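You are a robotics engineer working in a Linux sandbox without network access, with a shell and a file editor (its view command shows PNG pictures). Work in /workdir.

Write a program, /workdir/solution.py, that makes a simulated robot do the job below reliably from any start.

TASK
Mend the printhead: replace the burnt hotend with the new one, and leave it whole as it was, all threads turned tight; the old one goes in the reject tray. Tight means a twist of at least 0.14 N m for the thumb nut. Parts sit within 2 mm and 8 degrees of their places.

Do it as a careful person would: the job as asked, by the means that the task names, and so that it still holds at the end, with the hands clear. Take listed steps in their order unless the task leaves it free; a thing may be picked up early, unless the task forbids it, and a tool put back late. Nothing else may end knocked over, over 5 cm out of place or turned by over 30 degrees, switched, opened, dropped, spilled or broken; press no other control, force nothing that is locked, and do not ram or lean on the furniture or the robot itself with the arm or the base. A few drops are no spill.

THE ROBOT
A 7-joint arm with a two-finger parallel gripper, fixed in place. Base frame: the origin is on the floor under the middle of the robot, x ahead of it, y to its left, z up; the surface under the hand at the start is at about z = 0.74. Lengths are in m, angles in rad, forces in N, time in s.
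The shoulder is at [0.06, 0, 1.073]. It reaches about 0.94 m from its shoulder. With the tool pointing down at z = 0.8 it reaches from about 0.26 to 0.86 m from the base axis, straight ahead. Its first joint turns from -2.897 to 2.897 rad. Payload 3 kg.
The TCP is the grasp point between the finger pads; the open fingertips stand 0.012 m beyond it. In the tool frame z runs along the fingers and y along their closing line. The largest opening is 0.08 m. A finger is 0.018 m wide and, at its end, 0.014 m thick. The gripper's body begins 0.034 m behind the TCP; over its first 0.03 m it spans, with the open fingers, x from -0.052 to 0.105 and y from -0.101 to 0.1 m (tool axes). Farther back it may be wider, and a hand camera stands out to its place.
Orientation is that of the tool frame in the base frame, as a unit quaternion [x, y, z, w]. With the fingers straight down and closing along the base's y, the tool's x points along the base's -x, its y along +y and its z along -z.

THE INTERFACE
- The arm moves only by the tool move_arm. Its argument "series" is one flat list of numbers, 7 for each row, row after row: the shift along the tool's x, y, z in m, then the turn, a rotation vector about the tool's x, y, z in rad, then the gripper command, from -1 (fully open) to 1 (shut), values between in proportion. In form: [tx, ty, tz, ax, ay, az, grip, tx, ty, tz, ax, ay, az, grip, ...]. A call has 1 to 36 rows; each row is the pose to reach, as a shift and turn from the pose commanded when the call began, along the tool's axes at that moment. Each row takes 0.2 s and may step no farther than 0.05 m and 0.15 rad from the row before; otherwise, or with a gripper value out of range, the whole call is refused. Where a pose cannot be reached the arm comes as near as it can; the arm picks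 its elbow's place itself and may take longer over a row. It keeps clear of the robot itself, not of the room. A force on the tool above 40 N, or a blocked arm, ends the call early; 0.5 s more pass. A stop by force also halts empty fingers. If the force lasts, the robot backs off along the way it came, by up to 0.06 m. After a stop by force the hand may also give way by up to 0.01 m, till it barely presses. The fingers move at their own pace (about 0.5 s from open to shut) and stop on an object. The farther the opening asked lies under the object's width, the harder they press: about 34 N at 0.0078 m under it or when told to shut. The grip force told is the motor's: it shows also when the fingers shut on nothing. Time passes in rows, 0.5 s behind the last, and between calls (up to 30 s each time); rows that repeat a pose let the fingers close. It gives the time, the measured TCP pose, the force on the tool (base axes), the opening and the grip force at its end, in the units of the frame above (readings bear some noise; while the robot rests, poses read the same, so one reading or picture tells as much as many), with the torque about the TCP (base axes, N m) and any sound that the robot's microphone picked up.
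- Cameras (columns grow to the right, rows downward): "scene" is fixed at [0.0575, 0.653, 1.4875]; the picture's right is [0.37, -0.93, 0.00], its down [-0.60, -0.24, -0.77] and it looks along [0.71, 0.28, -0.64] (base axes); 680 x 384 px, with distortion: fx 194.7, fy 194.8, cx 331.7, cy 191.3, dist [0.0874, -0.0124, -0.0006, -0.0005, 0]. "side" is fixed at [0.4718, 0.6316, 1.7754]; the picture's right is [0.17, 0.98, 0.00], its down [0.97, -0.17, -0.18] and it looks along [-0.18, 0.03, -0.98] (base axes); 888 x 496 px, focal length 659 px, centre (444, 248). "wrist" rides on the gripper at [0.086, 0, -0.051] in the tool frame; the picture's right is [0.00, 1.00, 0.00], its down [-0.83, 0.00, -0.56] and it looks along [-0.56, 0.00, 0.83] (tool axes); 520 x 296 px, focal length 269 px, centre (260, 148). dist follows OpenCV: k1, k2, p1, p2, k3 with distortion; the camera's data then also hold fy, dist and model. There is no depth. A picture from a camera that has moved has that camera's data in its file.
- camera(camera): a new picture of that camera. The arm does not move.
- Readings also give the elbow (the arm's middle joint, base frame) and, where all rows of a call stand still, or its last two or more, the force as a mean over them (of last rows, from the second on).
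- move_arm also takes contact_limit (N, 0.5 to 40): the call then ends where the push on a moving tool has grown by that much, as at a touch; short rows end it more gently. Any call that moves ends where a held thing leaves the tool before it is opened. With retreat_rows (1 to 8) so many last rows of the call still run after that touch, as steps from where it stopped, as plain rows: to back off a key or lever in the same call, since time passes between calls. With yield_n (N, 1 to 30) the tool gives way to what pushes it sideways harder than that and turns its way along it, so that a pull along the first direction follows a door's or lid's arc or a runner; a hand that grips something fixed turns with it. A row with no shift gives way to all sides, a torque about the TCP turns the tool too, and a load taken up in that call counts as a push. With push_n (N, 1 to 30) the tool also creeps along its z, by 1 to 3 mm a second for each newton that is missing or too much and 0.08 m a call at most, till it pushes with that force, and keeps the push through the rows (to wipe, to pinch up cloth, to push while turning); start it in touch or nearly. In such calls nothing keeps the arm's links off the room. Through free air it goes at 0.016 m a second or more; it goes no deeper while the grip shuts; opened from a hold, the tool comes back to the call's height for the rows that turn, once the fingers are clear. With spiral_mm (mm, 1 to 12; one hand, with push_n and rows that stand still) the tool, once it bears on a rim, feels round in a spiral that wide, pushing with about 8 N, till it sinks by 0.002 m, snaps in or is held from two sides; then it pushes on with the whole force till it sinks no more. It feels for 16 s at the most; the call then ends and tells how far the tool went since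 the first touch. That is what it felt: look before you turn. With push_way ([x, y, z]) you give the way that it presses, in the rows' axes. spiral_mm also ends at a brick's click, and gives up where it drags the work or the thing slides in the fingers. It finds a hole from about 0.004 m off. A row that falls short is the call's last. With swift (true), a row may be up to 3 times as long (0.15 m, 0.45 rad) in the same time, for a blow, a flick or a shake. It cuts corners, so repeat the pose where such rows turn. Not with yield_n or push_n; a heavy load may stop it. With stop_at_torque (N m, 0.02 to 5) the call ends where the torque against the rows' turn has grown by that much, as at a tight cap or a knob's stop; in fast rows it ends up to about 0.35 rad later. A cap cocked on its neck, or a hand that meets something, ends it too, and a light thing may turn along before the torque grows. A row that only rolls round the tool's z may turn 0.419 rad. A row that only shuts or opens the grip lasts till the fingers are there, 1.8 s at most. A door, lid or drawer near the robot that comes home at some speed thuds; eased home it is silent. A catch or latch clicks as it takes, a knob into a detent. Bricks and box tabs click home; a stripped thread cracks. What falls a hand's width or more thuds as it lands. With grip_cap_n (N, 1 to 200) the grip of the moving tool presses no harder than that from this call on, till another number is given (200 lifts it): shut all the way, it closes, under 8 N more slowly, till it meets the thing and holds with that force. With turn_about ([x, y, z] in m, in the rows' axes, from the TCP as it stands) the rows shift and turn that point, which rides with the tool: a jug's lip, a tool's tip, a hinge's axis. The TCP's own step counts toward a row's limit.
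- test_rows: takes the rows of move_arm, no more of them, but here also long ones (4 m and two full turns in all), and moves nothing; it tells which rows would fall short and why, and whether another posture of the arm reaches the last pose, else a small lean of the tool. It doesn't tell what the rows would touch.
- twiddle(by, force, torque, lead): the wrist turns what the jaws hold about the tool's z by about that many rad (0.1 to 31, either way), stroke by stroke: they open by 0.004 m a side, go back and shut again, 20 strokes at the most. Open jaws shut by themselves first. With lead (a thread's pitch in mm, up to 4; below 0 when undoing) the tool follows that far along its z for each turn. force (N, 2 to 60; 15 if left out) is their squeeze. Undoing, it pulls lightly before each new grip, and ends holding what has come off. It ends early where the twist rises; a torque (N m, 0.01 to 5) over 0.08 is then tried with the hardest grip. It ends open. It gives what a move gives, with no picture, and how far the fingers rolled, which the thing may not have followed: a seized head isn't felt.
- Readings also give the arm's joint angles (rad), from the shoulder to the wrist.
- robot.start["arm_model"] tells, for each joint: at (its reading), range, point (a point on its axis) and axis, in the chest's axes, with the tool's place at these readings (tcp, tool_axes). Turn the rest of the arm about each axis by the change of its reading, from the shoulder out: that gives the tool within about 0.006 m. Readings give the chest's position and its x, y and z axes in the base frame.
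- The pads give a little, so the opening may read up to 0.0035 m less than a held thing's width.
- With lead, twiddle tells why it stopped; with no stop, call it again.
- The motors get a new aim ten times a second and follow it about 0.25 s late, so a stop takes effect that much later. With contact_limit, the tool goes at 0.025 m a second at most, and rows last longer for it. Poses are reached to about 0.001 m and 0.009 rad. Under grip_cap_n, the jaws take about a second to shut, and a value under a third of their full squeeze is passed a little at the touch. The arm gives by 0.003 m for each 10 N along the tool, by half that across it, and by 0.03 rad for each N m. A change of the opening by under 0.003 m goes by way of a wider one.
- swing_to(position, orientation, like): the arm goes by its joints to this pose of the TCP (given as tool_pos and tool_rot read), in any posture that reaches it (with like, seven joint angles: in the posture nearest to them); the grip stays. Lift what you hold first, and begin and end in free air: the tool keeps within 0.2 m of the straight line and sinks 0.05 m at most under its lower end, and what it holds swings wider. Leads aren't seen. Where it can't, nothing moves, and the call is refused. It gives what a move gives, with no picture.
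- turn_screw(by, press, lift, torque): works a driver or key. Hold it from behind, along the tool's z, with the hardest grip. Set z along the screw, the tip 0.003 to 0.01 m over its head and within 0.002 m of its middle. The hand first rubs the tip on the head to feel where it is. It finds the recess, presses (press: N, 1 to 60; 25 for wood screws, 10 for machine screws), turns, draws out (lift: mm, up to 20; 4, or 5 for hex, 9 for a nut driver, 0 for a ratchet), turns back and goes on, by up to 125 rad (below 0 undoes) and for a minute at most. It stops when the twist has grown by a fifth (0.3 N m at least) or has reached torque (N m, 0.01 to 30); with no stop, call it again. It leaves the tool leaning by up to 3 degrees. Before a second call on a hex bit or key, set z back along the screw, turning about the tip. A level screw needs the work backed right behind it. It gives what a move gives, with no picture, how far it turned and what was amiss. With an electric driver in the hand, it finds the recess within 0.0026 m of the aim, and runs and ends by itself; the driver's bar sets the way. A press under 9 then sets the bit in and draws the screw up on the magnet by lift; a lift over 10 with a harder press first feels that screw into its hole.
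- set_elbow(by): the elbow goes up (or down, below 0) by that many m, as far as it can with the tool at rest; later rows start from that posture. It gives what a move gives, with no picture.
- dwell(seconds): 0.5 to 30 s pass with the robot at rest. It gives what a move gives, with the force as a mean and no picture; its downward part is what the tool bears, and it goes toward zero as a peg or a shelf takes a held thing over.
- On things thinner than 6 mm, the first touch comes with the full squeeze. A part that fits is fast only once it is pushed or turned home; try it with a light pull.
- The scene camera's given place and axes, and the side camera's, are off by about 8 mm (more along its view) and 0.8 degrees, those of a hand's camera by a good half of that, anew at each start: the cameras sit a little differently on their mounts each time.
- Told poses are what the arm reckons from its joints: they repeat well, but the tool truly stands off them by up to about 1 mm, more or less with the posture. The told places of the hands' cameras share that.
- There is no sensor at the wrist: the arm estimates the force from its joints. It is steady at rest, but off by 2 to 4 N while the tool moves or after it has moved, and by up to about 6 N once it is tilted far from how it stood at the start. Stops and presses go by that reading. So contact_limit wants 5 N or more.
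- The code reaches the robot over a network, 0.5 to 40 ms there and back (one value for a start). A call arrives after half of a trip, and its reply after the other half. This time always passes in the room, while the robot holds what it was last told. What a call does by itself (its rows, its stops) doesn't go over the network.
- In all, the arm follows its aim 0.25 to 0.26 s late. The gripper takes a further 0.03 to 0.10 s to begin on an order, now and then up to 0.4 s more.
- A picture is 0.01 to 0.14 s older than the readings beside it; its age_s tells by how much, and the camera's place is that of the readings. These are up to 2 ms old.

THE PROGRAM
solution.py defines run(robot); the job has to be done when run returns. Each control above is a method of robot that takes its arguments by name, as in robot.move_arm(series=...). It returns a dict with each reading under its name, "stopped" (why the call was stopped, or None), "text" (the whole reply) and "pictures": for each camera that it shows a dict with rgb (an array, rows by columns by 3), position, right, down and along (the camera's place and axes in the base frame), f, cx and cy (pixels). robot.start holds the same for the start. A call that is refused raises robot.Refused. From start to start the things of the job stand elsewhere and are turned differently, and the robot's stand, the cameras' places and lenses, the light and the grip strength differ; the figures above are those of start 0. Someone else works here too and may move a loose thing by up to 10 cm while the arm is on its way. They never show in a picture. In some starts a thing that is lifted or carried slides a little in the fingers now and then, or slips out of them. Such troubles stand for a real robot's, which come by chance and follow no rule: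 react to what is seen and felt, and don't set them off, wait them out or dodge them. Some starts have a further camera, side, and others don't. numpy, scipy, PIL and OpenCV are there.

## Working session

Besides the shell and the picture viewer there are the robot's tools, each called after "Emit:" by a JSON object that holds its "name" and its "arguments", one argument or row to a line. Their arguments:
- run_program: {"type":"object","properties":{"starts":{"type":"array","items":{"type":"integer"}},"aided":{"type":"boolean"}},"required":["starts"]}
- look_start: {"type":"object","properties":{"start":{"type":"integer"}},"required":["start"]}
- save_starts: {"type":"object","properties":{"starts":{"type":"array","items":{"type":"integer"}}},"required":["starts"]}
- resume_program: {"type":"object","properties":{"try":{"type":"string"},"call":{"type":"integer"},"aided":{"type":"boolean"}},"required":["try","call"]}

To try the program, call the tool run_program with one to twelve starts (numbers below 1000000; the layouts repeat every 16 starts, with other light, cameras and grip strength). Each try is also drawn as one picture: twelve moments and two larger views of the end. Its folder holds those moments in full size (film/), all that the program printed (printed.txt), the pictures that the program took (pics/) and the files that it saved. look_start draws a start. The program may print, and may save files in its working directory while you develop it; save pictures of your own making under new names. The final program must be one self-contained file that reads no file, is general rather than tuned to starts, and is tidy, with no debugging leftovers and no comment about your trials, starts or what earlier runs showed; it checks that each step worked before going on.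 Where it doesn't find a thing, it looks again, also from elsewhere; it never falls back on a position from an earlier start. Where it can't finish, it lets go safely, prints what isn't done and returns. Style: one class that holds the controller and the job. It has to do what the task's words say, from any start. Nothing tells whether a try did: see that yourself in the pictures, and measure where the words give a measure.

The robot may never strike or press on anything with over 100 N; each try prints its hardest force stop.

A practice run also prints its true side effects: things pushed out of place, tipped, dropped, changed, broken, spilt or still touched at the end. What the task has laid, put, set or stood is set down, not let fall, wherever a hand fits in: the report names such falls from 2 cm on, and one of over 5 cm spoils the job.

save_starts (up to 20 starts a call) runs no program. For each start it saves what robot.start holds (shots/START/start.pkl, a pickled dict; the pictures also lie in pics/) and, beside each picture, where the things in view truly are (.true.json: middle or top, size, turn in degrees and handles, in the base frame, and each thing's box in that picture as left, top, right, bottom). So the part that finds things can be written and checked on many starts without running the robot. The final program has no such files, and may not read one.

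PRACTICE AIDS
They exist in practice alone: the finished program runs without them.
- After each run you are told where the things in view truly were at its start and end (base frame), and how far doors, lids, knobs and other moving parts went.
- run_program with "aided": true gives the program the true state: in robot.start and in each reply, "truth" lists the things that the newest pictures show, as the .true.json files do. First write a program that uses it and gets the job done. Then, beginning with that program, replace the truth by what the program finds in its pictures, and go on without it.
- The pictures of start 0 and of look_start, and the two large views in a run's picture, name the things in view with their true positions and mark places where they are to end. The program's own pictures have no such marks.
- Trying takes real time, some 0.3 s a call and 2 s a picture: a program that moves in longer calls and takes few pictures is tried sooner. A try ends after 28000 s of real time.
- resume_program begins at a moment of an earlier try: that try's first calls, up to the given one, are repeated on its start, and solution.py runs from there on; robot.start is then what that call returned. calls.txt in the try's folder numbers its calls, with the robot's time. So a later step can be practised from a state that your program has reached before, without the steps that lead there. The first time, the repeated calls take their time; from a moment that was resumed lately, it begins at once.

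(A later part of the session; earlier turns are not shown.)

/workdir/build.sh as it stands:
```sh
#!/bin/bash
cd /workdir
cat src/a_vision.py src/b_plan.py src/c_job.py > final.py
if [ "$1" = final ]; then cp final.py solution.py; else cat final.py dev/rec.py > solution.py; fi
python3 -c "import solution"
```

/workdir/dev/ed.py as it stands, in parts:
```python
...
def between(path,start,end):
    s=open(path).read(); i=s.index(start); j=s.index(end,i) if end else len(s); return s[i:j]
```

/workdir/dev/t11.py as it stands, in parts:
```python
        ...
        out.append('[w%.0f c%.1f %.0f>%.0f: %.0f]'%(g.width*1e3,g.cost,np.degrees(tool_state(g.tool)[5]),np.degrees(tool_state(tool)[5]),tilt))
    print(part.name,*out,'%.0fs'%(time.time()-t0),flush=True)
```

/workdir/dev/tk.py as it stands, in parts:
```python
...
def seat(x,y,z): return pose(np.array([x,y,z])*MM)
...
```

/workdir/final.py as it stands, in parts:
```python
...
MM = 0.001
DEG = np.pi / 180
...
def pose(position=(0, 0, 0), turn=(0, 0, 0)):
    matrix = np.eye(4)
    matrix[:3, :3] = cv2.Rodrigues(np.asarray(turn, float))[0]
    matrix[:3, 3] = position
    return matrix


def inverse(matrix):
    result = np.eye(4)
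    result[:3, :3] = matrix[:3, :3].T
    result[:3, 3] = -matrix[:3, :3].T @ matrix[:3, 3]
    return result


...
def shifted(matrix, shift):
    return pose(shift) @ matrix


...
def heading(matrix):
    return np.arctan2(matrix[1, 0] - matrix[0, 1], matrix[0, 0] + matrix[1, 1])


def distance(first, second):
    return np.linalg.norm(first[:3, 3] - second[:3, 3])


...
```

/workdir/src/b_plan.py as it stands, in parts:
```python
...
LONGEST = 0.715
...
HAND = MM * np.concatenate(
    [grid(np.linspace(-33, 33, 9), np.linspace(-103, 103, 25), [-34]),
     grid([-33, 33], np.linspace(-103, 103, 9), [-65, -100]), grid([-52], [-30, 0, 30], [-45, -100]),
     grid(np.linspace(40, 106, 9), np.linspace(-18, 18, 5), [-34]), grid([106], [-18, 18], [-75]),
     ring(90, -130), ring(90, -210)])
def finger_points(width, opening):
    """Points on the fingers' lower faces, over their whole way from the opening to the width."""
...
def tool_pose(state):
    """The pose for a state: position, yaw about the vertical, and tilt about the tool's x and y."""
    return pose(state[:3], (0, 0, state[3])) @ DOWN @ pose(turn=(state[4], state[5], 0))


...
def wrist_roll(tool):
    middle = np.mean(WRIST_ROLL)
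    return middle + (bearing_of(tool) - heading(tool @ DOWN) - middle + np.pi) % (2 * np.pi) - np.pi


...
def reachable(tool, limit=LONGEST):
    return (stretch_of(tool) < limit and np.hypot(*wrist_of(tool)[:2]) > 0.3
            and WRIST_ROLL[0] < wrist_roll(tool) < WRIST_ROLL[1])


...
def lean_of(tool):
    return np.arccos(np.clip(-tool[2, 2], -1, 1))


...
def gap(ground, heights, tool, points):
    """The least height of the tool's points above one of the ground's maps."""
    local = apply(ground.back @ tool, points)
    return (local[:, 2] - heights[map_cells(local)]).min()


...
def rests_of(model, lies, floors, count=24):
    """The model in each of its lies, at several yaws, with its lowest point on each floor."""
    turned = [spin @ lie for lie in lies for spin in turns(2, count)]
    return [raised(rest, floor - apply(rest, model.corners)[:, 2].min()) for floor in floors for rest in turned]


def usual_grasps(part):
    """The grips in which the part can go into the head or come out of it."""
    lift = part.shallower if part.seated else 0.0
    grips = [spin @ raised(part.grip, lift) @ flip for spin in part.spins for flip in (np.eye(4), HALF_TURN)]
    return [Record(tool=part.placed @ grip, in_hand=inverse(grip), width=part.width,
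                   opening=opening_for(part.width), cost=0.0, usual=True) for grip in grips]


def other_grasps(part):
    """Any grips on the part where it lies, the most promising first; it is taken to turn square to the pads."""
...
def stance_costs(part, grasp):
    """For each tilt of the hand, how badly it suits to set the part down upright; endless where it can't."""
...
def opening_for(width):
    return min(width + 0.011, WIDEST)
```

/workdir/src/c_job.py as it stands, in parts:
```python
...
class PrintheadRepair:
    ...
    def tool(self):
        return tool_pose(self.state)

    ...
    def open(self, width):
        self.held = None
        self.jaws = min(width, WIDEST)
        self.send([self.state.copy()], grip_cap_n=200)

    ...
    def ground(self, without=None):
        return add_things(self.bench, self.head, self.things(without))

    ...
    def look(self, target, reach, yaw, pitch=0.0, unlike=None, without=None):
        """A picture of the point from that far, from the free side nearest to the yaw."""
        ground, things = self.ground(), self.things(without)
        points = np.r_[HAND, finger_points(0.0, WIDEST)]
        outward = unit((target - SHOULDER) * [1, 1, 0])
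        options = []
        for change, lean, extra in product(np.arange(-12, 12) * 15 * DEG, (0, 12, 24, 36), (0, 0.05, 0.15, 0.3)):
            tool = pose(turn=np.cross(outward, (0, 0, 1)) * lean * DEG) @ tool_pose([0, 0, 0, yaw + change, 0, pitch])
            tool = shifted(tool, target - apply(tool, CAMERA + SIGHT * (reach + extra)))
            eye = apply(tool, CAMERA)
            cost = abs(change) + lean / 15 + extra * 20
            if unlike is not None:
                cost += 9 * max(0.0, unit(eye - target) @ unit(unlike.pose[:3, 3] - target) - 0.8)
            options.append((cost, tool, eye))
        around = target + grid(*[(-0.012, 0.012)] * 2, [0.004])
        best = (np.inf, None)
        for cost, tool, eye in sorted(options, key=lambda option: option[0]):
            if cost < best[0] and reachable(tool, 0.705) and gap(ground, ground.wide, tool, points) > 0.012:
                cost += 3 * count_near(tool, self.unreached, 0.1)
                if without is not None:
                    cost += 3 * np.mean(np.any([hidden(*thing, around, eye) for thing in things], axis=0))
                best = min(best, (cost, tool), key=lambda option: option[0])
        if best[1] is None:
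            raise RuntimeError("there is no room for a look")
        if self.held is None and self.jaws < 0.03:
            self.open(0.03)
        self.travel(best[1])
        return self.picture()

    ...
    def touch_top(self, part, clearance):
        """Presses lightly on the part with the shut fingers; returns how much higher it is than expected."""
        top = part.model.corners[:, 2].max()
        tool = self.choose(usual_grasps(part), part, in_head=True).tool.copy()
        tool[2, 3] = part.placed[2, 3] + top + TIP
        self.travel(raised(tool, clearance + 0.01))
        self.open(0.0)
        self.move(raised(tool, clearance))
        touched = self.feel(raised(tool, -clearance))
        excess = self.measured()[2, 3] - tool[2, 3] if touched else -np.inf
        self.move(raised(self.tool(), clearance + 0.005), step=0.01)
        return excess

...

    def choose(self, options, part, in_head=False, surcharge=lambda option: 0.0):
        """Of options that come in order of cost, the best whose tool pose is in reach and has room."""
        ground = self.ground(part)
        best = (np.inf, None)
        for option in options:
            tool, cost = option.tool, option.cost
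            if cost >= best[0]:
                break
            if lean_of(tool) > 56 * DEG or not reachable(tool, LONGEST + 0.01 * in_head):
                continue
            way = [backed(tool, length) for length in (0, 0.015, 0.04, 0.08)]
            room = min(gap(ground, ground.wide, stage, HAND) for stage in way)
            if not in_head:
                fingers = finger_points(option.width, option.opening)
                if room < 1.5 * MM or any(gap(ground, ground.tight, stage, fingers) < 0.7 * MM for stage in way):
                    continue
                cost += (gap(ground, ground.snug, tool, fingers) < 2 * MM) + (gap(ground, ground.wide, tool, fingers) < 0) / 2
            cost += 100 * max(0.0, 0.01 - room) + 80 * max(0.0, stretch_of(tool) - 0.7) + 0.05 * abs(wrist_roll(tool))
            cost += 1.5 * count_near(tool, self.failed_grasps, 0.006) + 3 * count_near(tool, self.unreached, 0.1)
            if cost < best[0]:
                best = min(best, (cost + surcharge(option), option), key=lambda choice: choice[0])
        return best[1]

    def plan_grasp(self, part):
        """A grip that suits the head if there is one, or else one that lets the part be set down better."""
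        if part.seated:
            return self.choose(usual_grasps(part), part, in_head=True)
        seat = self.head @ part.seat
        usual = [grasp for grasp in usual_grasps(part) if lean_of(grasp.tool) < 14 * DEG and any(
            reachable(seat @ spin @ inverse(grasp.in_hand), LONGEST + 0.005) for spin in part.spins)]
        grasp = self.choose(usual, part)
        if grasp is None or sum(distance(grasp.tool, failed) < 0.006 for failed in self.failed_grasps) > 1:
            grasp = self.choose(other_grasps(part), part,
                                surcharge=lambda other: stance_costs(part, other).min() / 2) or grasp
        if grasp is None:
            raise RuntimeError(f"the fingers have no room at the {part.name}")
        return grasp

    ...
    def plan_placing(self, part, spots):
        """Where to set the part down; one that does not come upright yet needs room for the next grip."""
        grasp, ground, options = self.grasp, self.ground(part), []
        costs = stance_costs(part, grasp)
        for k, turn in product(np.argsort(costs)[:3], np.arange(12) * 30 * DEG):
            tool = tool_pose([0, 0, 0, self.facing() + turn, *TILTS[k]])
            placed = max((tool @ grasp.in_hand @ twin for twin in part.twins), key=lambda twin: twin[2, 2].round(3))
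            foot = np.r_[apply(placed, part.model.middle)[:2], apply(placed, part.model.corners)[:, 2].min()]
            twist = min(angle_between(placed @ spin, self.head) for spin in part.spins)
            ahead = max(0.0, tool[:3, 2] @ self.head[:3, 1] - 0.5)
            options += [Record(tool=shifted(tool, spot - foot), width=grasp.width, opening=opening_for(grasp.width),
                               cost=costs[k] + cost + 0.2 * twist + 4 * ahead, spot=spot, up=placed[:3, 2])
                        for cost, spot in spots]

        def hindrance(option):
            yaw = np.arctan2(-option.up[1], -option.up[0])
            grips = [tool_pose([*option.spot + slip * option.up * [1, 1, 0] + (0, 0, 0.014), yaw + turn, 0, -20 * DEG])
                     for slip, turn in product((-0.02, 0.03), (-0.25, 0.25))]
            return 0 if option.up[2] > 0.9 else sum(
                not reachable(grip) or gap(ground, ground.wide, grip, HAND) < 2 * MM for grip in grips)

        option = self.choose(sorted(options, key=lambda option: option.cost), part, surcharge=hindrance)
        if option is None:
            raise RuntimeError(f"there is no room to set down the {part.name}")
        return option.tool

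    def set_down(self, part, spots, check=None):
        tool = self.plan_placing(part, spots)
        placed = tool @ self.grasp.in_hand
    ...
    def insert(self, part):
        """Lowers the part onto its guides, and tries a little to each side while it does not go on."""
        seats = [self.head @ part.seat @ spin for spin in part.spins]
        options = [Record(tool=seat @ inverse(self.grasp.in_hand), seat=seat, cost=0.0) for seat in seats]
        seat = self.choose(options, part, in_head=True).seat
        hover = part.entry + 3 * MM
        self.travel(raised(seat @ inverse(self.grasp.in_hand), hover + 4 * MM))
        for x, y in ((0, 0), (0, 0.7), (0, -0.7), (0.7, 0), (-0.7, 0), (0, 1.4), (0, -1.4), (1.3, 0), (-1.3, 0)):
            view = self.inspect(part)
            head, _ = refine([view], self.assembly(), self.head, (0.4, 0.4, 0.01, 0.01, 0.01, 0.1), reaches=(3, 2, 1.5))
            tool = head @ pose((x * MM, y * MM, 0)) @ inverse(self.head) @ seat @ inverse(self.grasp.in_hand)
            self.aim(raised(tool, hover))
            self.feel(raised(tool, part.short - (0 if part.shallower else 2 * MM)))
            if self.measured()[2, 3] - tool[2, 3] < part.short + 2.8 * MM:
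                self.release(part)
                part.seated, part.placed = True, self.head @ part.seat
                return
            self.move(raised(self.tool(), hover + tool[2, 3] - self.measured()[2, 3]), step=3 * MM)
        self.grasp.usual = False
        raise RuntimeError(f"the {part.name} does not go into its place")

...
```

```bash
cd /workdir; cat > /tmp/e.py <<'E'
s=open('dev/t11.py').read()
s=s.replace("    print(part.name,*out","""    if out[-1]!='OK':
        G=J.ground(part); seat=J.head@part.seat; print('  at',fmt(J,part.placed),[(p.name,fmt(J,p.placed)) for p in J.parts if not p.seated and p is not part])
        for g in usual_grasps(part)[:4]: print('  lean %.0f'%np.degrees(lean_of(g.tool)),'reach',reachable(g.tool),'%.2f'%wrist_roll(g.tool),'seat',reachable(seat@inverse(g.in_hand),LONGEST+0.005),'%.2f'%wrist_roll(seat@inverse(g.in_hand)),'room %.1f fing %.1f'%(gap(G,G.wide,g.tool,HAND)*1e3,gap(G,G.tight,g.tool,finger_points(g.width,g.opening))*1e3))
    print(part.name,*out""")
open('dev/t11.py','w').write(s)
E
python3 /tmp/e.py;  (timeout 500 python3 -m dev.t11 018_start13 "fit the rear" 1 7 > /tmp/n.txt 2>&1 &) ; timeout 250 python3 -m dev.t11 018_start9 "fit the clamp" 4 3; sleep 15; tail -6 /tmp/n.txt
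```

```text
clamp [  36. -109.] tilt 90 [w44 c1.0 -20>45: 25] OK 3s
  at [15.0, -115.0, 0.0] [0.0, -0.0, 0.0] [('front thumb nut', '[-59.5, -100.3, 0.9] [1.4, 0.3, -0.3]'), ('rear thumb nut', '[105.3, -54.9, 1.0] [1.2, 0.1, 0.2]'), ('cowl', '[-75.2, -190.3, 0.3] [-0.0, 0.2, -0.3]'), ('fan', '[134.8, -115.5, 0.2] [-0.4, 0.2, -0.1]'), ('burnt hotend', '[158.4, 44.4, 15.7] [0.1, 0.2, -0.6]')]
  lean 0 reach False 1.88 seat False 1.84 room -2.3 fing 8.0
  lean 0 reach True -1.26 seat True -1.30 room -2.3 fing 8.0
clamp [113.  -5.] tilt 180 [w12 c1.9 24>-35: 121] [w12 c0.6 -20>50: 20] [w44 c0.1 0>0: 0] [w44 c0.1 0>0: 0] [w44 c0.1 0>0: 0] [w44 c0.1 0>0: 0] 8s
  at [0.0, -115.0, 0.0] [60.0, 0.0, -0.0] [('front thumb nut', '[-59.5, -100.3, 0.9] [1.4, 0.3, -0.3]'), ('rear thumb nut', '[105.3, -54.9, 1.0] [1.2, 0.1, 0.2]'), ('cowl', '[-75.2, -190.3, 0.3] [-0.0, 0.2, -0.3]'), ('fan', '[134.8, -115.5, 0.2] [-0.4, 0.2, -0.1]'), ('burnt hotend', '[158.4, 44.4, 15.7] [0.1, 0.2, -0.6]')]
  lean 0 reach True 0.85 seat False 1.84 room 25.3 fing 8.0
  lean 0 reach True -2.29 seat True -1.30 room -2.3 fing 8.0
clamp [  93. -154.] tilt 90 [w44 c1.7 -20>45: 25] [w12 c0.2 0>0: 0] [w12 c0.2 0>0: 0] [w12 c0.2 0>0: 0] [w12 c0.2 0>0: 0] [w12 c0.2 0>0: 0] 5s
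rear thumb nut [  36. -109.] tilt 77 [w21 c0.3 -10>55: 12] OK 0s
rear thumb nut [-126.   -5.] tilt 180 [w21 c1.5 -20>50: 110] [w21 c1.0 -20>55: 14] OK 9s
rear thumb nut [113.  -5.] tilt 77 [w21 c1.7 -10>55: 12] OK 1s
rear thumb nut [  93. -154.] tilt 180 [w21 c1.5 -20>50: 110] [w21 c1.5 -20>55: 14] OK 11s
rear thumb nut [-84.   4.] tilt 77 [w21 c1.9 -20>55: 2] OK 1s
```

```bash
cd /workdir; tail -6 /tmp/n.txt; cat > /tmp/e.py <<'E'
from dev.ed import *
sub(B,[('''def usual_grasps(part):
    """The grips in which the part can go into the head or come out of it."""''','''def usual_grasps(part, placed):
    """The grips in which the part, standing at that pose, can go into the head or come out of it."""'''),
("Record(tool=part.placed @ grip,","Record(tool=placed @ grip,")])
sub(C,[("self.choose(usual_grasps(part), part, in_head=True).tool.copy()","self.plan_grasp(part).tool.copy()"),
(between(C,"    def choose(self","        best = (np.inf, None)\n        for option in options:"),
'''    def choose(self, options, ground, in_head=False, surcharge=lambda option: 0.0):
        """Of options that come in order of cost, the best whose tool pose is in reach and has room."""
'''),
(between(C,"    def plan_grasp(self","        if grasp is None:\n            raise"),
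'''    def suited_grasp(self, part, placed, ground):
        """The best grip on the part at that pose with which the hand also reaches its seat, if there is one."""
        seats = [self.head @ part.seat @ spin for spin in part.spins]
        return self.choose([grasp for grasp in usual_grasps(part, placed) if lean_of(grasp.tool) < 14 * DEG and any(
            reachable(seat @ inverse(grasp.in_hand), LONGEST + 0.005) for seat in seats)], ground)

    def plan_grasp(self, part):
        """A grip that suits the head if there is one, or else one that lets the part be set down better."""
        ground = self.ground(part)
        if part.seated:
            return self.choose(usual_grasps(part, part.placed), ground, in_head=True)
        grasp = self.suited_grasp(part, part.placed, ground)
        if grasp is None or sum(distance(grasp.tool, failed) < 0.006 for failed in self.failed_grasps) > 1:
            grasp = self.choose(other_grasps(part), ground,
                                surcharge=lambda other: stance_costs(part, other).min() / 2) or grasp
'''),
(between(C,"            options += [Record(tool=shifted(tool, spot - foot)","        if option is None:"),
'''            options += [Record(tool=shifted(tool, spot - foot), width=grasp.width, opening=opening_for(grasp.width),
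                               cost=costs[k] + cost + 0.2 * twist + 4 * ahead, spot=spot, placed=placed)
                        for cost, spot in spots]

        def hindrance(option):
            up = option.placed[:3, 2]
            if grasp.usual:
                return 0
            if up[2] > np.cos(part.topples[0]):
                upright = rests_of(part.model, [pose(option.spot, (0, 0, heading(option.placed)))], [option.spot[2]], 1)
                return 4 * (self.suited_grasp(part, upright[0], ground) is None)
            yaw = np.arctan2(-up[1], -up[0])
            grips = [tool_pose([*option.spot + slip * up * [1, 1, 0] + (0, 0, 0.014), yaw + turn, 0, -20 * DEG])
                     for slip, turn in product((-0.02, 0.03), (-0.25, 0.25))]
            return sum(not reachable(grip) or gap(ground, ground.wide, grip, HAND) < 2 * MM for grip in grips)

        option = self.choose(sorted(options, key=lambda option: option.cost), ground, surcharge=hindrance)
'''),
('''"""Where to set the part down; one that does not come upright yet needs room for the next grip."""''','''"""Where to set the part down; one that is held in a makeshift grip needs room for the next."""'''),
("self.choose(options, part, in_head=True).seat","self.choose(options, self.ground(part), in_head=True).seat"),
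])
E
PYTHONPATH=. python3 /tmp/e.py; sed -i 's/usual_grasps(part)\[/usual_grasps(part,part.placed)[/' dev/t11.py; ./build.sh; grep -n "usual_grasps\|\.choose(" src/*.py dev/*.py | cut -c1-150; (timeout 500 python3 -m dev.t11 018_start13 "fit the rear" 1 6 > /tmp/n.txt 2>&1 &) ; timeout 250 python3 -m dev.t11 018_start9 "fit the clamp" 4 8; cat /tmp/n.txt
```

```text
  at [30.0, -87.1, 6.5] [-0.0, 77.0, -0.0] [('front thumb nut', '[-0.3, -114.4, 0.7] [0.3, 0.5, 0.1]'), ('burnt hotend', '[115.3, 69.7, 15.4] [-0.7, 0.4, -2.0]')]
  lean 77 reach True 0.22 seat True 0.20 room -82.5 fing -27.8
  lean 77 reach True -2.92 seat True -2.94 room -55.2 fing -27.8
  lean 77 reach True -0.30 seat True -0.32 room -77.4 fing -41.4
  lean 77 reach False -3.44 seat False -3.46 room -57.3 fing -41.4
rear thumb nut [ 30. -87.] tilt 77 the fingers have no room at the rear thumb nut 2s
src/b_plan.py:232:def usual_grasps(part, placed):
src/c_job.py:495:        return self.choose([grasp for grasp in usual_grasps(part, placed) if lean_of(grasp.tool) < 14 * DEG and any(
src/c_job.py:502:            return self.choose(usual_grasps(part, part.placed), ground, in_head=True)
src/c_job.py:505:            grasp = self.choose(other_grasps(part), ground,
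src/c_job.py:609:        option = self.choose(sorted(options, key=lambda option: option.cost), ground, surcharge=hindrance)
src/c_job.py:646:        seat = self.choose(options, self.ground(part), in_head=True).seat
dev/t11.py:32:        for g in usual_grasps(part,part.placed)[:4]: print('  lean %.0f'%np.degrees(lean_of(g.tool)),'reach',reachable(g.tool),'%.2f'%wr
clamp [  36. -109.] tilt 90 [w44 c1.0 -20>45: 25] OK 2s
clamp [113.  -5.] tilt 180 [w12 c1.9 24>-35: 121] [w12 c0.6 -20>50: 20] OK 6s
clamp [  93. -154.] tilt 90 [w44 c1.7 -20>45: 25] OK 4s
clamp [ 30. -87.] tilt 90 [w44 c1.0 -20>45: 25] OK 2s
clamp [ 49. -86.] tilt 180 [w12 c1.5 -20>55: 105] [w12 c0.6 -20>50: 20] OK 7s
clamp [ 25. -96.] tilt 90 [w44 c0.8 -10>45: 35] OK 4s
clamp [  77. -116.] tilt 90 [w13 c1.1 0>20: 75] [w44 c1.9 -20>45: 25] OK 9s
clamp [ -25. -122.] tilt 180 [w12 c0.6 0>55: 124] [w12 c0.6 -20>50: 20] OK 5s
rear thumb nut [  36. -109.] tilt 77 [w21 c0.3 -10>55: 12] OK 0s
rear thumb nut [-126.   -5.] tilt 180 [w21 c1.5 -20>50: 110] [w21 c1.0 -20>55: 14] OK 8s
rear thumb nut [113.  -5.] tilt 77 [w21 c1.7 -10>55: 12] OK 1s
rear thumb nut [  93. -154.] tilt 180 [w21 c1.5 -20>50: 110] [w21 c1.5 -20>55: 14] OK 10s
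rear thumb nut [-84.   4.] tilt 77 [w21 c1.9 -20>55: 2] OK 1s
rear thumb nut [-98. -33.] tilt 180 [w21 c1.5 -20>50: 110] [w21 c1.0 -20>55: 14] OK 9s
```

Emit:
{"name": "run_program", "arguments": {
  "starts": [16,17,18,19,20,21,23,24,26,27,28,30]
}}

```text
start 16: the program ran to its end; ended at 1026 s after 671 calls; force stops 0; side effects: none; picture: runs/022_start16/film.png
truly, at the start (base frame, m): new hotend middle [0.261, 0.703, 0.751], turned 60.0 degrees; hotend clamp middle [0.42, 0.646, 0.783], turned -45.0 degrees; cooling fan middle [0.4, 0.626, 0.792], turned -45.0 degrees; slatted cowl middle [0.405, 0.631, 0.791], turned -45.0 degrees; thumb nut middle [0.397, 0.672, 0.8], turned -45.0 degrees; thumb nut middle [0.414, 0.59, 0.8], turned -45.0 degrees; head tray top [0.531, 0.504, 0.744], turned -148.0 degrees
truly, at the end (base frame, m): new hotend middle [0.405, 0.631, 0.776], turned -45.0 degrees; hotend clamp middle [0.42, 0.647, 0.783], turned -45.0 degrees; cooling fan middle [0.4, 0.627, 0.792], turned -45.0 degrees; slatted cowl middle [0.406, 0.632, 0.791], turned -45.0 degrees; thumb nut middle [0.397, 0.672, 0.8], turned 160.0 degrees; thumb nut middle [0.414, 0.59, 0.8], turned 134.0 degrees; burnt hotend middle [0.533, 0.504, 0.755], turned 15.0 degrees; head tray top [0.531, 0.504, 0.744], turned -148.0 degrees; reject tray middle [0.531, 0.504, 0.752], turned -148.0 degrees; planet gear middle [0.605, 0.414, 0.747], turned -11.0 degrees; planet gear middle [0.668, 0.371, 0.747], turned -28.0 degrees; ring gear middle [0.76, 0.456, 0.747], turned -45.0 degrees; planet gear middle [0.711, 0.307, 0.747], turned -45.0 degrees; hotend rest middle [0.3, 0.76, 0.752], turned -34.0 degrees; printhead leaflet middle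 [0.516, 0.879, 0.873], turned -59.0 degrees; post cap middle [0.873, 0.414, 0.747], turned -45.0 degrees
The printhead is mended.

start 17: the program ran to its end; ended at 958 s after 607 calls; force stops 0; side effects: none; picture: runs/022_start17/film.png
truly, at the start (base frame, m): new hotend middle [0.187, 0.521, 0.751], turned -39.0 degrees; hotend clamp middle [0.385, 0.54, 0.783], turned -45.0 degrees; cooling fan middle [0.365, 0.521, 0.792], turned -45.0 degrees; slatted cowl middle [0.37, 0.525, 0.791], turned -45.0 degrees; thumb nut middle [0.361, 0.566, 0.8], turned -45.0 degrees; thumb nut middle [0.378, 0.484, 0.8], turned -45.0 degrees; head tray top [0.499, 0.503, 0.744], turned -114.0 degrees; planet gear middle [0.569, 0.308, 0.747], turned -11.0 degrees; reject tray middle [0.499, 0.503, 0.752], turned -114.0 degrees; hotend rest middle [0.243, 0.446, 0.752], turned -63.0 degrees; planet gear middle [0.633, 0.265, 0.747], turned -28.0 degrees; planet gear middle [0.675, 0.202, 0.747], turned -45.0 degrees
truly, at the end (base frame, m): new hotend middle [0.369, 0.525, 0.776], turned 135.0 degrees; hotend clamp middle [0.384, 0.541, 0.783], turned -45.0 degrees; cooling fan middle [0.365, 0.521, 0.792], turned -45.0 degrees; slatted cowl middle [0.37, 0.526, 0.791], turned -45.0 degrees; thumb nut middle [0.361, 0.566, 0.8], turned 168.0 degrees; thumb nut middle [0.378, 0.484, 0.8], turned 155.0 degrees; burnt hotend middle [0.5, 0.504, 0.755], turned -74.0 degrees; head tray top [0.5, 0.503, 0.744], turned -114.0 degrees; reject tray middle [0.5, 0.503, 0.752], turned -114.0 degrees; planet gear middle [0.569, 0.308, 0.747], turned -11.0 degrees; printhead leaflet middle [0.639, 0.718, 0.873], turned -33.0 degrees; hotend rest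 middle [0.243, 0.446, 0.752], turned -63.0 degrees; ring gear middle [0.725, 0.35, 0.747], turned -45.0 degrees
Trying to fit the fan: the fan slipped out of the fingers
The printhead is mended.

start 18: the program ran to its end; ended at 476 s after 283 calls; force stops 1, the hardest at 40 N; side effects: none; picture: runs/022_start18/film.png
truly, at the start (base frame, m): new hotend middle [0.447, 0.765, 0.751], turned 11.0 degrees; hotend clamp middle [0.491, 0.646, 0.783], turned -45.0 degrees; cooling fan middle [0.471, 0.627, 0.792], turned -45.0 degrees; slatted cowl middle [0.476, 0.631, 0.791], turned -45.0 degrees; thumb nut middle [0.467, 0.673, 0.8], turned -45.0 degrees; thumb nut middle [0.484, 0.591, 0.8], turned -45.0 degrees; head tray top [0.606, 0.529, 0.744], turned -143.0 degrees; hotend rest middle [0.387, 0.756, 0.752], turned -82.0 degrees
truly, at the end (base frame, m): new hotend middle [0.447, 0.765, 0.751], turned 11.0 degrees; hotend clamp middle [0.589, 0.712, 0.746], turned 4.0 degrees; cooling fan middle [0.373, 0.486, 0.745], turned -45.0 degrees; slatted cowl middle [0.32, 0.604, 0.749], turned -45.0 degrees; thumb nut middle [0.448, 0.518, 0.754], turned -178.0 degrees; thumb nut middle [0.394, 0.551, 0.754], turned -177.0 degrees; burnt hotend middle [0.475, 0.631, 0.776], turned -45.0 degrees; head tray top [0.606, 0.529, 0.744], turned -143.0 degrees; hotend rest middle [0.387, 0.756, 0.752], turned -82.0 degrees; reject tray middle [0.606, 0.529, 0.752], turned -143.0 degrees; printhead leaflet middle [0.778, 0.821, 0.873], turned -59.0 degrees; planet gear middle [0.675, 0.414, 0.747], turned -11.0 degrees; planet gear middle [0.739, 0.371, 0.747], turned -28.0 degrees; ring gear middle [0.831, 0.456, 0.747], turned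 -45.0 degrees
Trying to take off the clamp: stopped in row 1: the force on the tool passed its limit at 40 N (the readings are from after the stop); the commanded pose is now the measured one
Trying to take off the clamp: stopped in row 8: the held thing left the tool; the commanded pose is now the measured one
Trying to take off the clamp: the fingers missed the clamp
Trying to take off the clamp: the fingers missed the clamp
Trying to take off the clamp: the fingers missed the clamp
Trying to take off the clamp: the fingers missed the clamp
Trying to take off the clamp: the fingers missed the clamp
Trying to take off the clamp: the fingers missed the clamp
Not done: take off the clamp; put the burnt hotend in the reject tray; fit the new hotend; fit the clamp; fit the fan; fit the cowl; fit the rear thumb nut; fit the front thumb nut; check the reject tray

start 19: the program ran to its end; ended at 1015 s after 653 calls; force stops 0; side effects: none; picture: runs/022_start19/film.png
truly, at the start (base frame, m): new hotend middle [0.343, 0.773, 0.751], turned 175.0 degrees; hotend clamp middle [0.526, 0.611, 0.783], turned -45.0 degrees; cooling fan middle [0.506, 0.591, 0.792], turned -45.0 degrees; slatted cowl middle [0.511, 0.596, 0.791], turned -45.0 degrees; thumb nut middle [0.503, 0.637, 0.8], turned -45.0 degrees; thumb nut middle [0.52, 0.555, 0.8], turned -45.0 degrees; head tray top [0.516, 0.413, 0.744], turned -49.0 degrees; reject tray middle [0.516, 0.413, 0.752], turned -49.0 degrees; hotend rest middle [0.45, 0.756, 0.752], turned -55.0 degrees
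truly, at the end (base frame, m): new hotend middle [0.511, 0.596, 0.776], turned 135.0 degrees; hotend clamp middle [0.526, 0.611, 0.783], turned -45.0 degrees; cooling fan middle [0.507, 0.591, 0.792], turned -45.0 degrees; slatted cowl middle [0.512, 0.596, 0.791], turned -45.0 degrees; thumb nut middle [0.503, 0.637, 0.8], turned 146.0 degrees; thumb nut middle [0.52, 0.555, 0.8], turned 149.0 degrees; burnt hotend middle [0.516, 0.414, 0.755], turned -45.0 degrees; head tray top [0.517, 0.413, 0.744], turned -49.0 degrees; reject tray middle [0.517, 0.413, 0.752], turned -49.0 degrees; planet gear middle [0.711, 0.378, 0.747], turned -11.0 degrees; planet gear middle [0.774, 0.336, 0.747], turned -28.0 degrees; planet gear middle [0.817, 0.272, 0.747], turned -45.0 degrees; hotend rest middle [0.45, 0.756, 0.752], turned -55.0 degrees; ring gear middle [0.866, 0.421, 0.747], turned -45.0 degrees
The printhead is mended.

start 20: the program ran to its end; ended at 995 s after 623 calls; force stops 0; side effects: none; picture: runs/022_start20/film.png
truly, at the start (base frame, m): new hotend middle [0.366, 0.689, 0.752], turned -55.0 degrees; hotend clamp middle [0.455, 0.682, 0.783], turned -45.0 degrees; cooling fan middle [0.435, 0.662, 0.792], turned -45.0 degrees; slatted cowl middle [0.44, 0.667, 0.791], turned -45.0 degrees; thumb nut middle [0.432, 0.708, 0.8], turned -45.0 degrees; thumb nut middle [0.449, 0.626, 0.8], turned -45.0 degrees; head tray top [0.51, 0.538, 0.744], turned -67.0 degrees; reject tray middle [0.51, 0.538, 0.752], turned -67.0 degrees
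truly, at the end (base frame, m): new hotend middle [0.44, 0.667, 0.776], turned -45.0 degrees; hotend clamp middle [0.455, 0.682, 0.783], turned -45.0 degrees; cooling fan middle [0.436, 0.662, 0.792], turned -45.0 degrees; slatted cowl middle [0.44, 0.667, 0.791], turned -45.0 degrees; thumb nut middle [0.432, 0.708, 0.8], turned -43.0 degrees; thumb nut middle [0.449, 0.626, 0.8], turned 155.0 degrees; burnt hotend middle [0.51, 0.539, 0.755], turned -105.0 degrees; head tray top [0.51, 0.538, 0.744], turned -67.0 degrees; reject tray middle [0.51, 0.538, 0.752], turned -67.0 degrees; planet gear middle [0.64, 0.449, 0.747], turned -11.0 degrees; planet gear middle [0.704, 0.407, 0.747], turned -28.0 degrees; ring gear middle [0.795, 0.492, 0.747], turned -45.0 degrees; planet gear middle [0.746, 0.343, 0.747], turned -45.0 degrees; printhead leaflet middle [0.652, 0.845, 0.873], turned -37.0 degrees; hotend rest middle [0.315, 0.781, 0.752], turned -45.0 degrees
Trying to fit the new hotend: the fingers missed the new hotend
The printhead is mended.

start 21: the program ran to its end; ended at 995 s after 638 calls; force stops 0; side effects: none; picture: runs/022_start21/film.png
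truly, at the start (base frame, m): new hotend middle [0.874, 0.33, 0.751], turned -149.0 degrees; hotend clamp middle [0.804, 0.16, 0.783], turned -90.0 degrees; cooling fan middle [0.776, 0.16, 0.792], turned -90.0 degrees; slatted cowl middle [0.783, 0.16, 0.791], turned -90.0 degrees; thumb nut middle [0.806, 0.195, 0.8], turned -90.0 degrees; thumb nut middle [0.76, 0.125, 0.8], turned -90.0 degrees; head tray top [0.727, 0.032, 0.744], turned -102.0 degrees
truly, at the end (base frame, m): new hotend middle [0.782, 0.159, 0.776], turned -90.0 degrees; hotend clamp middle [0.804, 0.16, 0.783], turned -90.0 degrees; cooling fan middle [0.776, 0.16, 0.792], turned -90.0 degrees; slatted cowl middle [0.784, 0.16, 0.791], turned -90.0 degrees; thumb nut middle [0.806, 0.195, 0.8], turned 100.0 degrees; thumb nut middle [0.76, 0.125, 0.8], turned 76.0 degrees; burnt hotend middle [0.729, 0.033, 0.755], turned -60.0 degrees; head tray top [0.727, 0.032, 0.744], turned -102.0 degrees; reject tray middle [0.727, 0.032, 0.752], turned -102.0 degrees; planet gear middle [0.77, -0.135, 0.747], turned -56.0 degrees; planet gear middle [0.785, -0.21, 0.747], turned -73.0 degrees; hotend rest middle [0.775, 0.33, 0.752], turned -90.0 degrees; ring gear middle [0.91, -0.215, 0.747], turned -90.0 degrees; planet gear middle [0.77, -0.285, 0.747], turned -90.0 degrees; printhead leaflet middle [1.106, 0.126, 0.873], turned -71.0 degrees
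The printhead is mended.

start 23: the program ran to its end; ended at 995 s after 631 calls; force stops 0; side effects: none; picture: runs/022_start23/film.png
truly, at the start (base frame, m): new hotend middle [0.619, 0.045, 0.751], turned 120.0 degrees; hotend clamp middle [0.754, 0.01, 0.783], turned -90.0 degrees; cooling fan middle [0.726, 0.01, 0.792], turned -90.0 degrees; slatted cowl middle [0.733, 0.01, 0.791], turned -90.0 degrees; thumb nut middle [0.756, 0.045, 0.8], turned -90.0 degrees; thumb nut middle [0.71, -0.025, 0.8], turned -90.0 degrees; head tray top [0.667, -0.138, 0.744], turned -21.0 degrees; reject tray middle [0.667, -0.138, 0.752], turned -21.0 degrees; hotend rest middle [0.725, 0.18, 0.752], turned -90.0 degrees
truly, at the end (base frame, m): new hotend middle [0.733, 0.01, 0.776], turned -90.0 degrees; hotend clamp middle [0.754, 0.01, 0.783], turned -90.0 degrees; cooling fan middle [0.726, 0.01, 0.792], turned -91.0 degrees; slatted cowl middle [0.734, 0.01, 0.791], turned -90.0 degrees; thumb nut middle [0.756, 0.045, 0.8], turned 117.0 degrees; thumb nut middle [0.71, -0.025, 0.8], turned 108.0 degrees; burnt hotend middle [0.668, -0.135, 0.755], turned -60.0 degrees; head tray top [0.668, -0.138, 0.744], turned -21.0 degrees; reject tray middle [0.668, -0.138, 0.752], turned -21.0 degrees; planet gear middle [0.72, -0.285, 0.747], turned -56.0 degrees; planet gear middle [0.735, -0.36, 0.747], turned -73.0 degrees; planet gear middle [0.72, -0.435, 0.747], turned -90.0 degrees; ring gear middle [0.86, -0.365, 0.747], turned -90.0 degrees; hotend rest middle [0.725, 0.18, 0.752], turned -90.0 degrees
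The printhead is mended.

start 24: the program ran to its end; ended at 1203 s after 790 calls; force stops 0; side effects: none; picture: runs/022_start24/film.png
truly, at the start (base frame, m): new hotend middle [0.47, 0.567, 0.751], turned 88.0 degrees; hotend clamp middle [0.385, 0.54, 0.783], turned -45.0 degrees; cooling fan middle [0.365, 0.52, 0.792], turned -45.0 degrees; slatted cowl middle [0.37, 0.525, 0.791], turned -45.0 degrees; thumb nut middle [0.361, 0.566, 0.8], turned -45.0 degrees; thumb nut middle [0.378, 0.484, 0.8], turned -45.0 degrees; head tray top [0.506, 0.419, 0.744], turned -175.0 degrees; reject tray middle [0.506, 0.419, 0.752], turned -175.0 degrees; planet gear middle [0.569, 0.308, 0.747], turned -11.0 degrees; planet gear middle [0.633, 0.265, 0.747], turned -28.0 degrees
truly, at the end (base frame, m): new hotend middle [0.369, 0.525, 0.776], turned -45.0 degrees; hotend clamp middle [0.385, 0.54, 0.783], turned -45.0 degrees; cooling fan middle [0.365, 0.52, 0.792], turned -45.0 degrees; slatted cowl middle [0.37, 0.526, 0.791], turned -45.0 degrees; thumb nut middle [0.361, 0.566, 0.8], turned 166.0 degrees; thumb nut middle [0.378, 0.484, 0.8], turned 152.0 degrees; burnt hotend middle [0.506, 0.417, 0.755], turned -15.0 degrees; head tray top [0.506, 0.419, 0.744], turned -175.0 degrees; reject tray middle [0.506, 0.419, 0.752], turned -175.0 degrees; planet gear middle [0.569, 0.308, 0.747], turned -11.0 degrees; planet gear middle [0.633, 0.265, 0.747], turned -28.0 degrees; ring gear middle [0.725, 0.35, 0.747], turned -45.0 degrees; planet gear middle [0.675, 0.201, 0.747], turned -45.0 degrees; printhead leaflet middle [0.517, 0.731, 0.873], turned -46.0 degrees; hotend rest middle [0.244, 0.64, 0.752], turned -45.0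 degrees; post cap middle [0.838, 0.308, 0.747], turned -45.0 degrees
Trying to fit the new hotend: the new hotend does not come to lie upright
The printhead is mended.

start 26: the program ran to its end; ended at 1104 s after 694 calls; force stops 0; side effects: none; picture: runs/022_start26/film.png
truly, at the start (base frame, m): new hotend middle [0.331, 0.591, 0.761], turned -10.0 degrees; hotend clamp middle [0.526, 0.611, 0.783], turned -45.0 degrees; cooling fan middle [0.506, 0.591, 0.792], turned -45.0 degrees; slatted cowl middle [0.511, 0.596, 0.791], turned -45.0 degrees; thumb nut middle [0.503, 0.637, 0.8], turned -45.0 degrees; thumb nut middle [0.52, 0.555, 0.8], turned -45.0 degrees; head tray top [0.599, 0.464, 0.744], turned -53.0 degrees; levelling knob middle [-0.033, 0.549, 0.747], turned 45.0 degrees; levelling knob middle [-0.093, 0.489, 0.747], turned 45.0 degrees; levelling knob middle [-0.09, 0.606, 0.747], turned 45.0 degrees; levelling knob middle [-0.15, 0.546, 0.747], turned 45.0 degrees; rail wheel middle [-0.144, 0.66, 0.745], turned 45.0 degrees; rail wheel middle [-0.105, 0.699, 0.745], turned 45.0 degrees; rail wheel middle [-0.182, 0.621, 0.745], turned 45.0 degrees; rail wheel middle [-0.221, 0.582, 0.745], turned 45.0 degrees; tall bed spacer middle [-0.157, 0.734, 0.749], turned 45.0 degrees
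truly, at the end (base frame, m): new hotend middle [0.511, 0.596, 0.776], turned -45.0 degrees; hotend clamp middle [0.526, 0.611, 0.783], turned -45.0 degrees; cooling fan middle [0.507, 0.591, 0.792], turned -45.0 degrees; slatted cowl middle [0.512, 0.596, 0.791], turned -45.0 degrees; thumb nut middle [0.503, 0.637, 0.8], turned 157.0 degrees; thumb nut middle [0.52, 0.555, 0.8], turned 153.0 degrees; burnt hotend middle [0.598, 0.466, 0.755], turned -45.0 degrees; head tray top [0.6, 0.465, 0.744], turned -53.0 degrees; reject tray middle [0.6, 0.465, 0.752], turned -53.0 degrees; planet gear middle [0.711, 0.378, 0.747], turned -11.0 degrees; planet gear middle [0.774, 0.336, 0.747], turned -28.0 degrees; ring gear middle [0.866, 0.421, 0.747], turned -45.0 degrees; hotend rest middle [0.336, 0.606, 0.752], turned -12.0 degrees; planet gear middle [0.817, 0.272, 0.747], turned -45.0 degrees; printhead leaflet middle [0.86, 0.773, 0.873], turned -39.0 degrees
Trying to fit the new hotend: the new hotend does not come to lie upright
The printhead is mended.

start 27: the program ran to its end; ended at 1501 s after 955 calls; force stops 0; side effects: none; picture: runs/022_start27/film.png
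truly, at the start (base frame, m): new hotend middle [0.269, 0.708, 0.752], turned -148.0 degrees; hotend clamp middle [0.385, 0.682, 0.783], turned -45.0 degrees; cooling fan middle [0.365, 0.662, 0.792], turned -45.0 degrees; slatted cowl middle [0.37, 0.667, 0.791], turned -45.0 degrees; thumb nut middle [0.361, 0.708, 0.8], turned -45.0 degrees; thumb nut middle [0.378, 0.626, 0.8], turned -45.0 degrees; burnt hotend middle [0.369, 0.666, 0.776], turned -45.0 degrees; head tray top [0.399, 0.531, 0.744], turned -166.0 degrees; hotend rest middle [0.19, 0.716, 0.752], turned -57.0 degrees; reject tray middle [0.399, 0.531, 0.752], turned -166.0 degrees
truly, at the end (base frame, m): new hotend middle [0.369, 0.667, 0.776], turned -45.0 degrees; hotend clamp middle [0.385, 0.682, 0.783], turned -45.0 degrees; cooling fan middle [0.365, 0.662, 0.792], turned -45.0 degrees; slatted cowl middle [0.37, 0.667, 0.791], turned -45.0 degrees; thumb nut middle [0.361, 0.708, 0.8], turned -107.0 degrees; thumb nut middle [0.378, 0.626, 0.8], turned -51.0 degrees; burnt hotend middle [0.4, 0.531, 0.755], turned -16.0 degrees; head tray top [0.4, 0.532, 0.744], turned -166.0 degrees; reject tray middle [0.4, 0.532, 0.752], turned -166.0 degrees; hotend rest middle [0.19, 0.716, 0.752], turned -58.0 degrees; planet gear middle [0.569, 0.449, 0.747], turned -11.0 degrees; planet gear middle [0.633, 0.407, 0.747], turned -28.0 degrees; printhead leaflet middle [0.548, 0.944, 0.873], turned -37.0 degrees; ring gear middle [0.725, 0.491, 0.747], turned -45.0 degrees; planet gear middle [0.675, 0.343, 0.747], turned -45.0 degrees
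Trying to fit the rear thumb nut: the rear thumb nut did not run down its thread
Trying to fit the front thumb nut: the front thumb nut is not where it was
Traceback (most recent call last):
  File "solution.py", line 1703, in run
    try: _job[0].run()
         ~~~~~~~~~~~^^
  File "solution.py", line 851, in run
    while steps and self.attempt(*steps[0]):
                    ~~~~~~~~~~~~^^^^^^^^^^^
  File "solution.py", line 1699, in attempt
    return a0(j,name,step,arguments)
  File "solution.py", line 864, in attempt
    step(*arguments)
    ~~~~^^^^^^^^^^^^
  File "solution.py", line 1618, in w
    try: r=fn(*a,**k)
           ~~^^^^^^^^
  File "solution.py", line 895, in fit
    self.tighten(part)
    ~~~~~~~~~~~~^^^^^^
  File "solution.py", line 1618, in w
    try: r=fn(*a,**k)
           ~~^^^^^^^^
  File "solution.py", line 1578, in tighten
    if rise < 0.1 * MM and self.resists(nut) and self.resists(nut):
                           ~~~~~~~~~~~~^^^^^
  File "solution.py", line 1618, in w
    try: r=fn(*a,**k)
           ~~^^^^^^^^
  File "solution.py", line 1564, in resists
    self.shut(200)
    ~~~~~~~~~^^^^^
  File "solution.py", line 1618, in w
    try: r=fn(*a,**k)
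           ~~^^^^^^^^
  File "solution.py", line 989, in shut
    self.send([self.state.copy()], grip_cap_n=force)
    ~~~~~~~~~^^^^^^^^^^^^^^^^^^^^^^^^^^^^^^^^^^^^^^^
  File "solution.py", line 928, in send
    self.reading = self.robot.move_arm(series=series, **options)
                   ~~~~~~~~~~~~~~~~~~~^^^^^^^^^^^^^^^^^^^^^^^^^^
  File "solution.py", line 1651, in f
    if _job[0].reading.get('time',0)-s.start.get('time',0)>_LIMIT: raise KeyError('dev time limit')
                                                                   ^^^^^^^^^^^^^^^^^^^^^^^^^^^^^^^^
KeyError: 'dev time limit'

start 28: the program ran to its end; ended at 1060 s after 684 calls; force stops 0; side effects: none; picture: runs/022_start28/film.png
truly, at the start (base frame, m): new hotend middle [0.216, 0.476, 0.751], turned -115.0 degrees; hotend clamp middle [0.42, 0.576, 0.783], turned -45.0 degrees; cooling fan middle [0.4, 0.556, 0.792], turned -45.0 degrees; slatted cowl middle [0.405, 0.561, 0.791], turned -45.0 degrees; thumb nut middle [0.397, 0.602, 0.8], turned -45.0 degrees; thumb nut middle [0.414, 0.52, 0.8], turned -45.0 degrees; head tray top [0.478, 0.388, 0.744], turned -28.0 degrees; reject tray middle [0.478, 0.388, 0.752], turned -28.0 degrees; planet gear middle [0.605, 0.343, 0.747], turned -11.0 degrees; planet gear middle [0.668, 0.301, 0.747], turned -28.0 degrees; planet gear middle [0.711, 0.237, 0.747], turned -45.0 degrees
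truly, at the end (base frame, m): new hotend middle [0.405, 0.56, 0.776], turned -45.0 degrees; hotend clamp middle [0.42, 0.576, 0.783], turned -45.0 degrees; cooling fan middle [0.4, 0.556, 0.792], turned -45.0 degrees; slatted cowl middle [0.405, 0.561, 0.791], turned -45.0 degrees; thumb nut middle [0.397, 0.602, 0.8], turned 171.0 degrees; thumb nut middle [0.414, 0.52, 0.8], turned 142.0 degrees; burnt hotend middle [0.478, 0.388, 0.755], turned -45.0 degrees; head tray top [0.478, 0.388, 0.744], turned -28.0 degrees; reject tray middle [0.478, 0.388, 0.752], turned -28.0 degrees; planet gear middle [0.605, 0.343, 0.747], turned -11.0 degrees; planet gear middle [0.668, 0.301, 0.747], turned -28.0 degrees; planet gear middle [0.711, 0.237, 0.747], turned -45.0 degrees; ring gear middle [0.76, 0.386, 0.747], turned -45.0 degrees; hotend rest middle [0.21, 0.564, 0.752], turned -47.0 degrees; printhead leaflet middle [0.564, 0.743, 0.873], turned -35.0 degrees
The printhead is mended.

start 30: the program ran to its end; ended at 849 s after 537 calls; force stops 0; side effects: none; picture: runs/022_start30/film.png
truly, at the start (base frame, m): new hotend middle [0.289, 0.693, 0.751], turned -132.0 degrees; hotend clamp middle [0.42, 0.646, 0.783], turned -45.0 degrees; cooling fan middle [0.4, 0.627, 0.792], turned -45.0 degrees; slatted cowl middle [0.405, 0.631, 0.791], turned -45.0 degrees; thumb nut middle [0.397, 0.673, 0.8], turned -45.0 degrees; thumb nut middle [0.414, 0.591, 0.8], turned -45.0 degrees; head tray top [0.554, 0.618, 0.744], turned 139.0 degrees
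truly, at the end (base frame, m): new hotend middle [0.405, 0.631, 0.776], turned -44.0 degrees; hotend clamp middle [0.42, 0.647, 0.783], turned -45.0 degrees; cooling fan middle [0.4, 0.627, 0.792], turned -45.0 degrees; slatted cowl middle [0.405, 0.632, 0.791], turned -45.0 degrees; thumb nut middle [0.397, 0.673, 0.8], turned 174.0 degrees; thumb nut middle [0.301, 0.502, 0.75], turned 138.0 degrees; burnt hotend middle [0.556, 0.617, 0.755], turned -45.0 degrees; head tray top [0.554, 0.618, 0.744], turned 139.0 degrees; hotend rest middle [0.204, 0.667, 0.752], turned -23.0 degrees; reject tray middle [0.554, 0.618, 0.752], turned 139.0 degrees; planet gear middle [0.605, 0.414, 0.747], turned -11.0 degrees; planet gear middle [0.668, 0.371, 0.747], turned -28.0 degrees
Trying to take off the fan: something is in the way under the fan
Trying to fit the front thumb nut: the front thumb nut is not where it was
Trying to fit the front thumb nut: the fingers have no room at the front thumb nut
Trying to fit the front thumb nut: the fingers have no room at the front thumb nut
Trying to fit the front thumb nut: the fingers have no room at the front thumb nut
Trying to fit the front thumb nut: the fingers have no room at the front thumb nut
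Trying to fit the front thumb nut: the fingers have no room at the front thumb nut
Trying to fit the front thumb nut: the fingers have no room at the front thumb nut
Trying to fit the front thumb nut: the fingers have no room at the front thumb nut
Not done: fit the front thumb nut; check the reject tray
```

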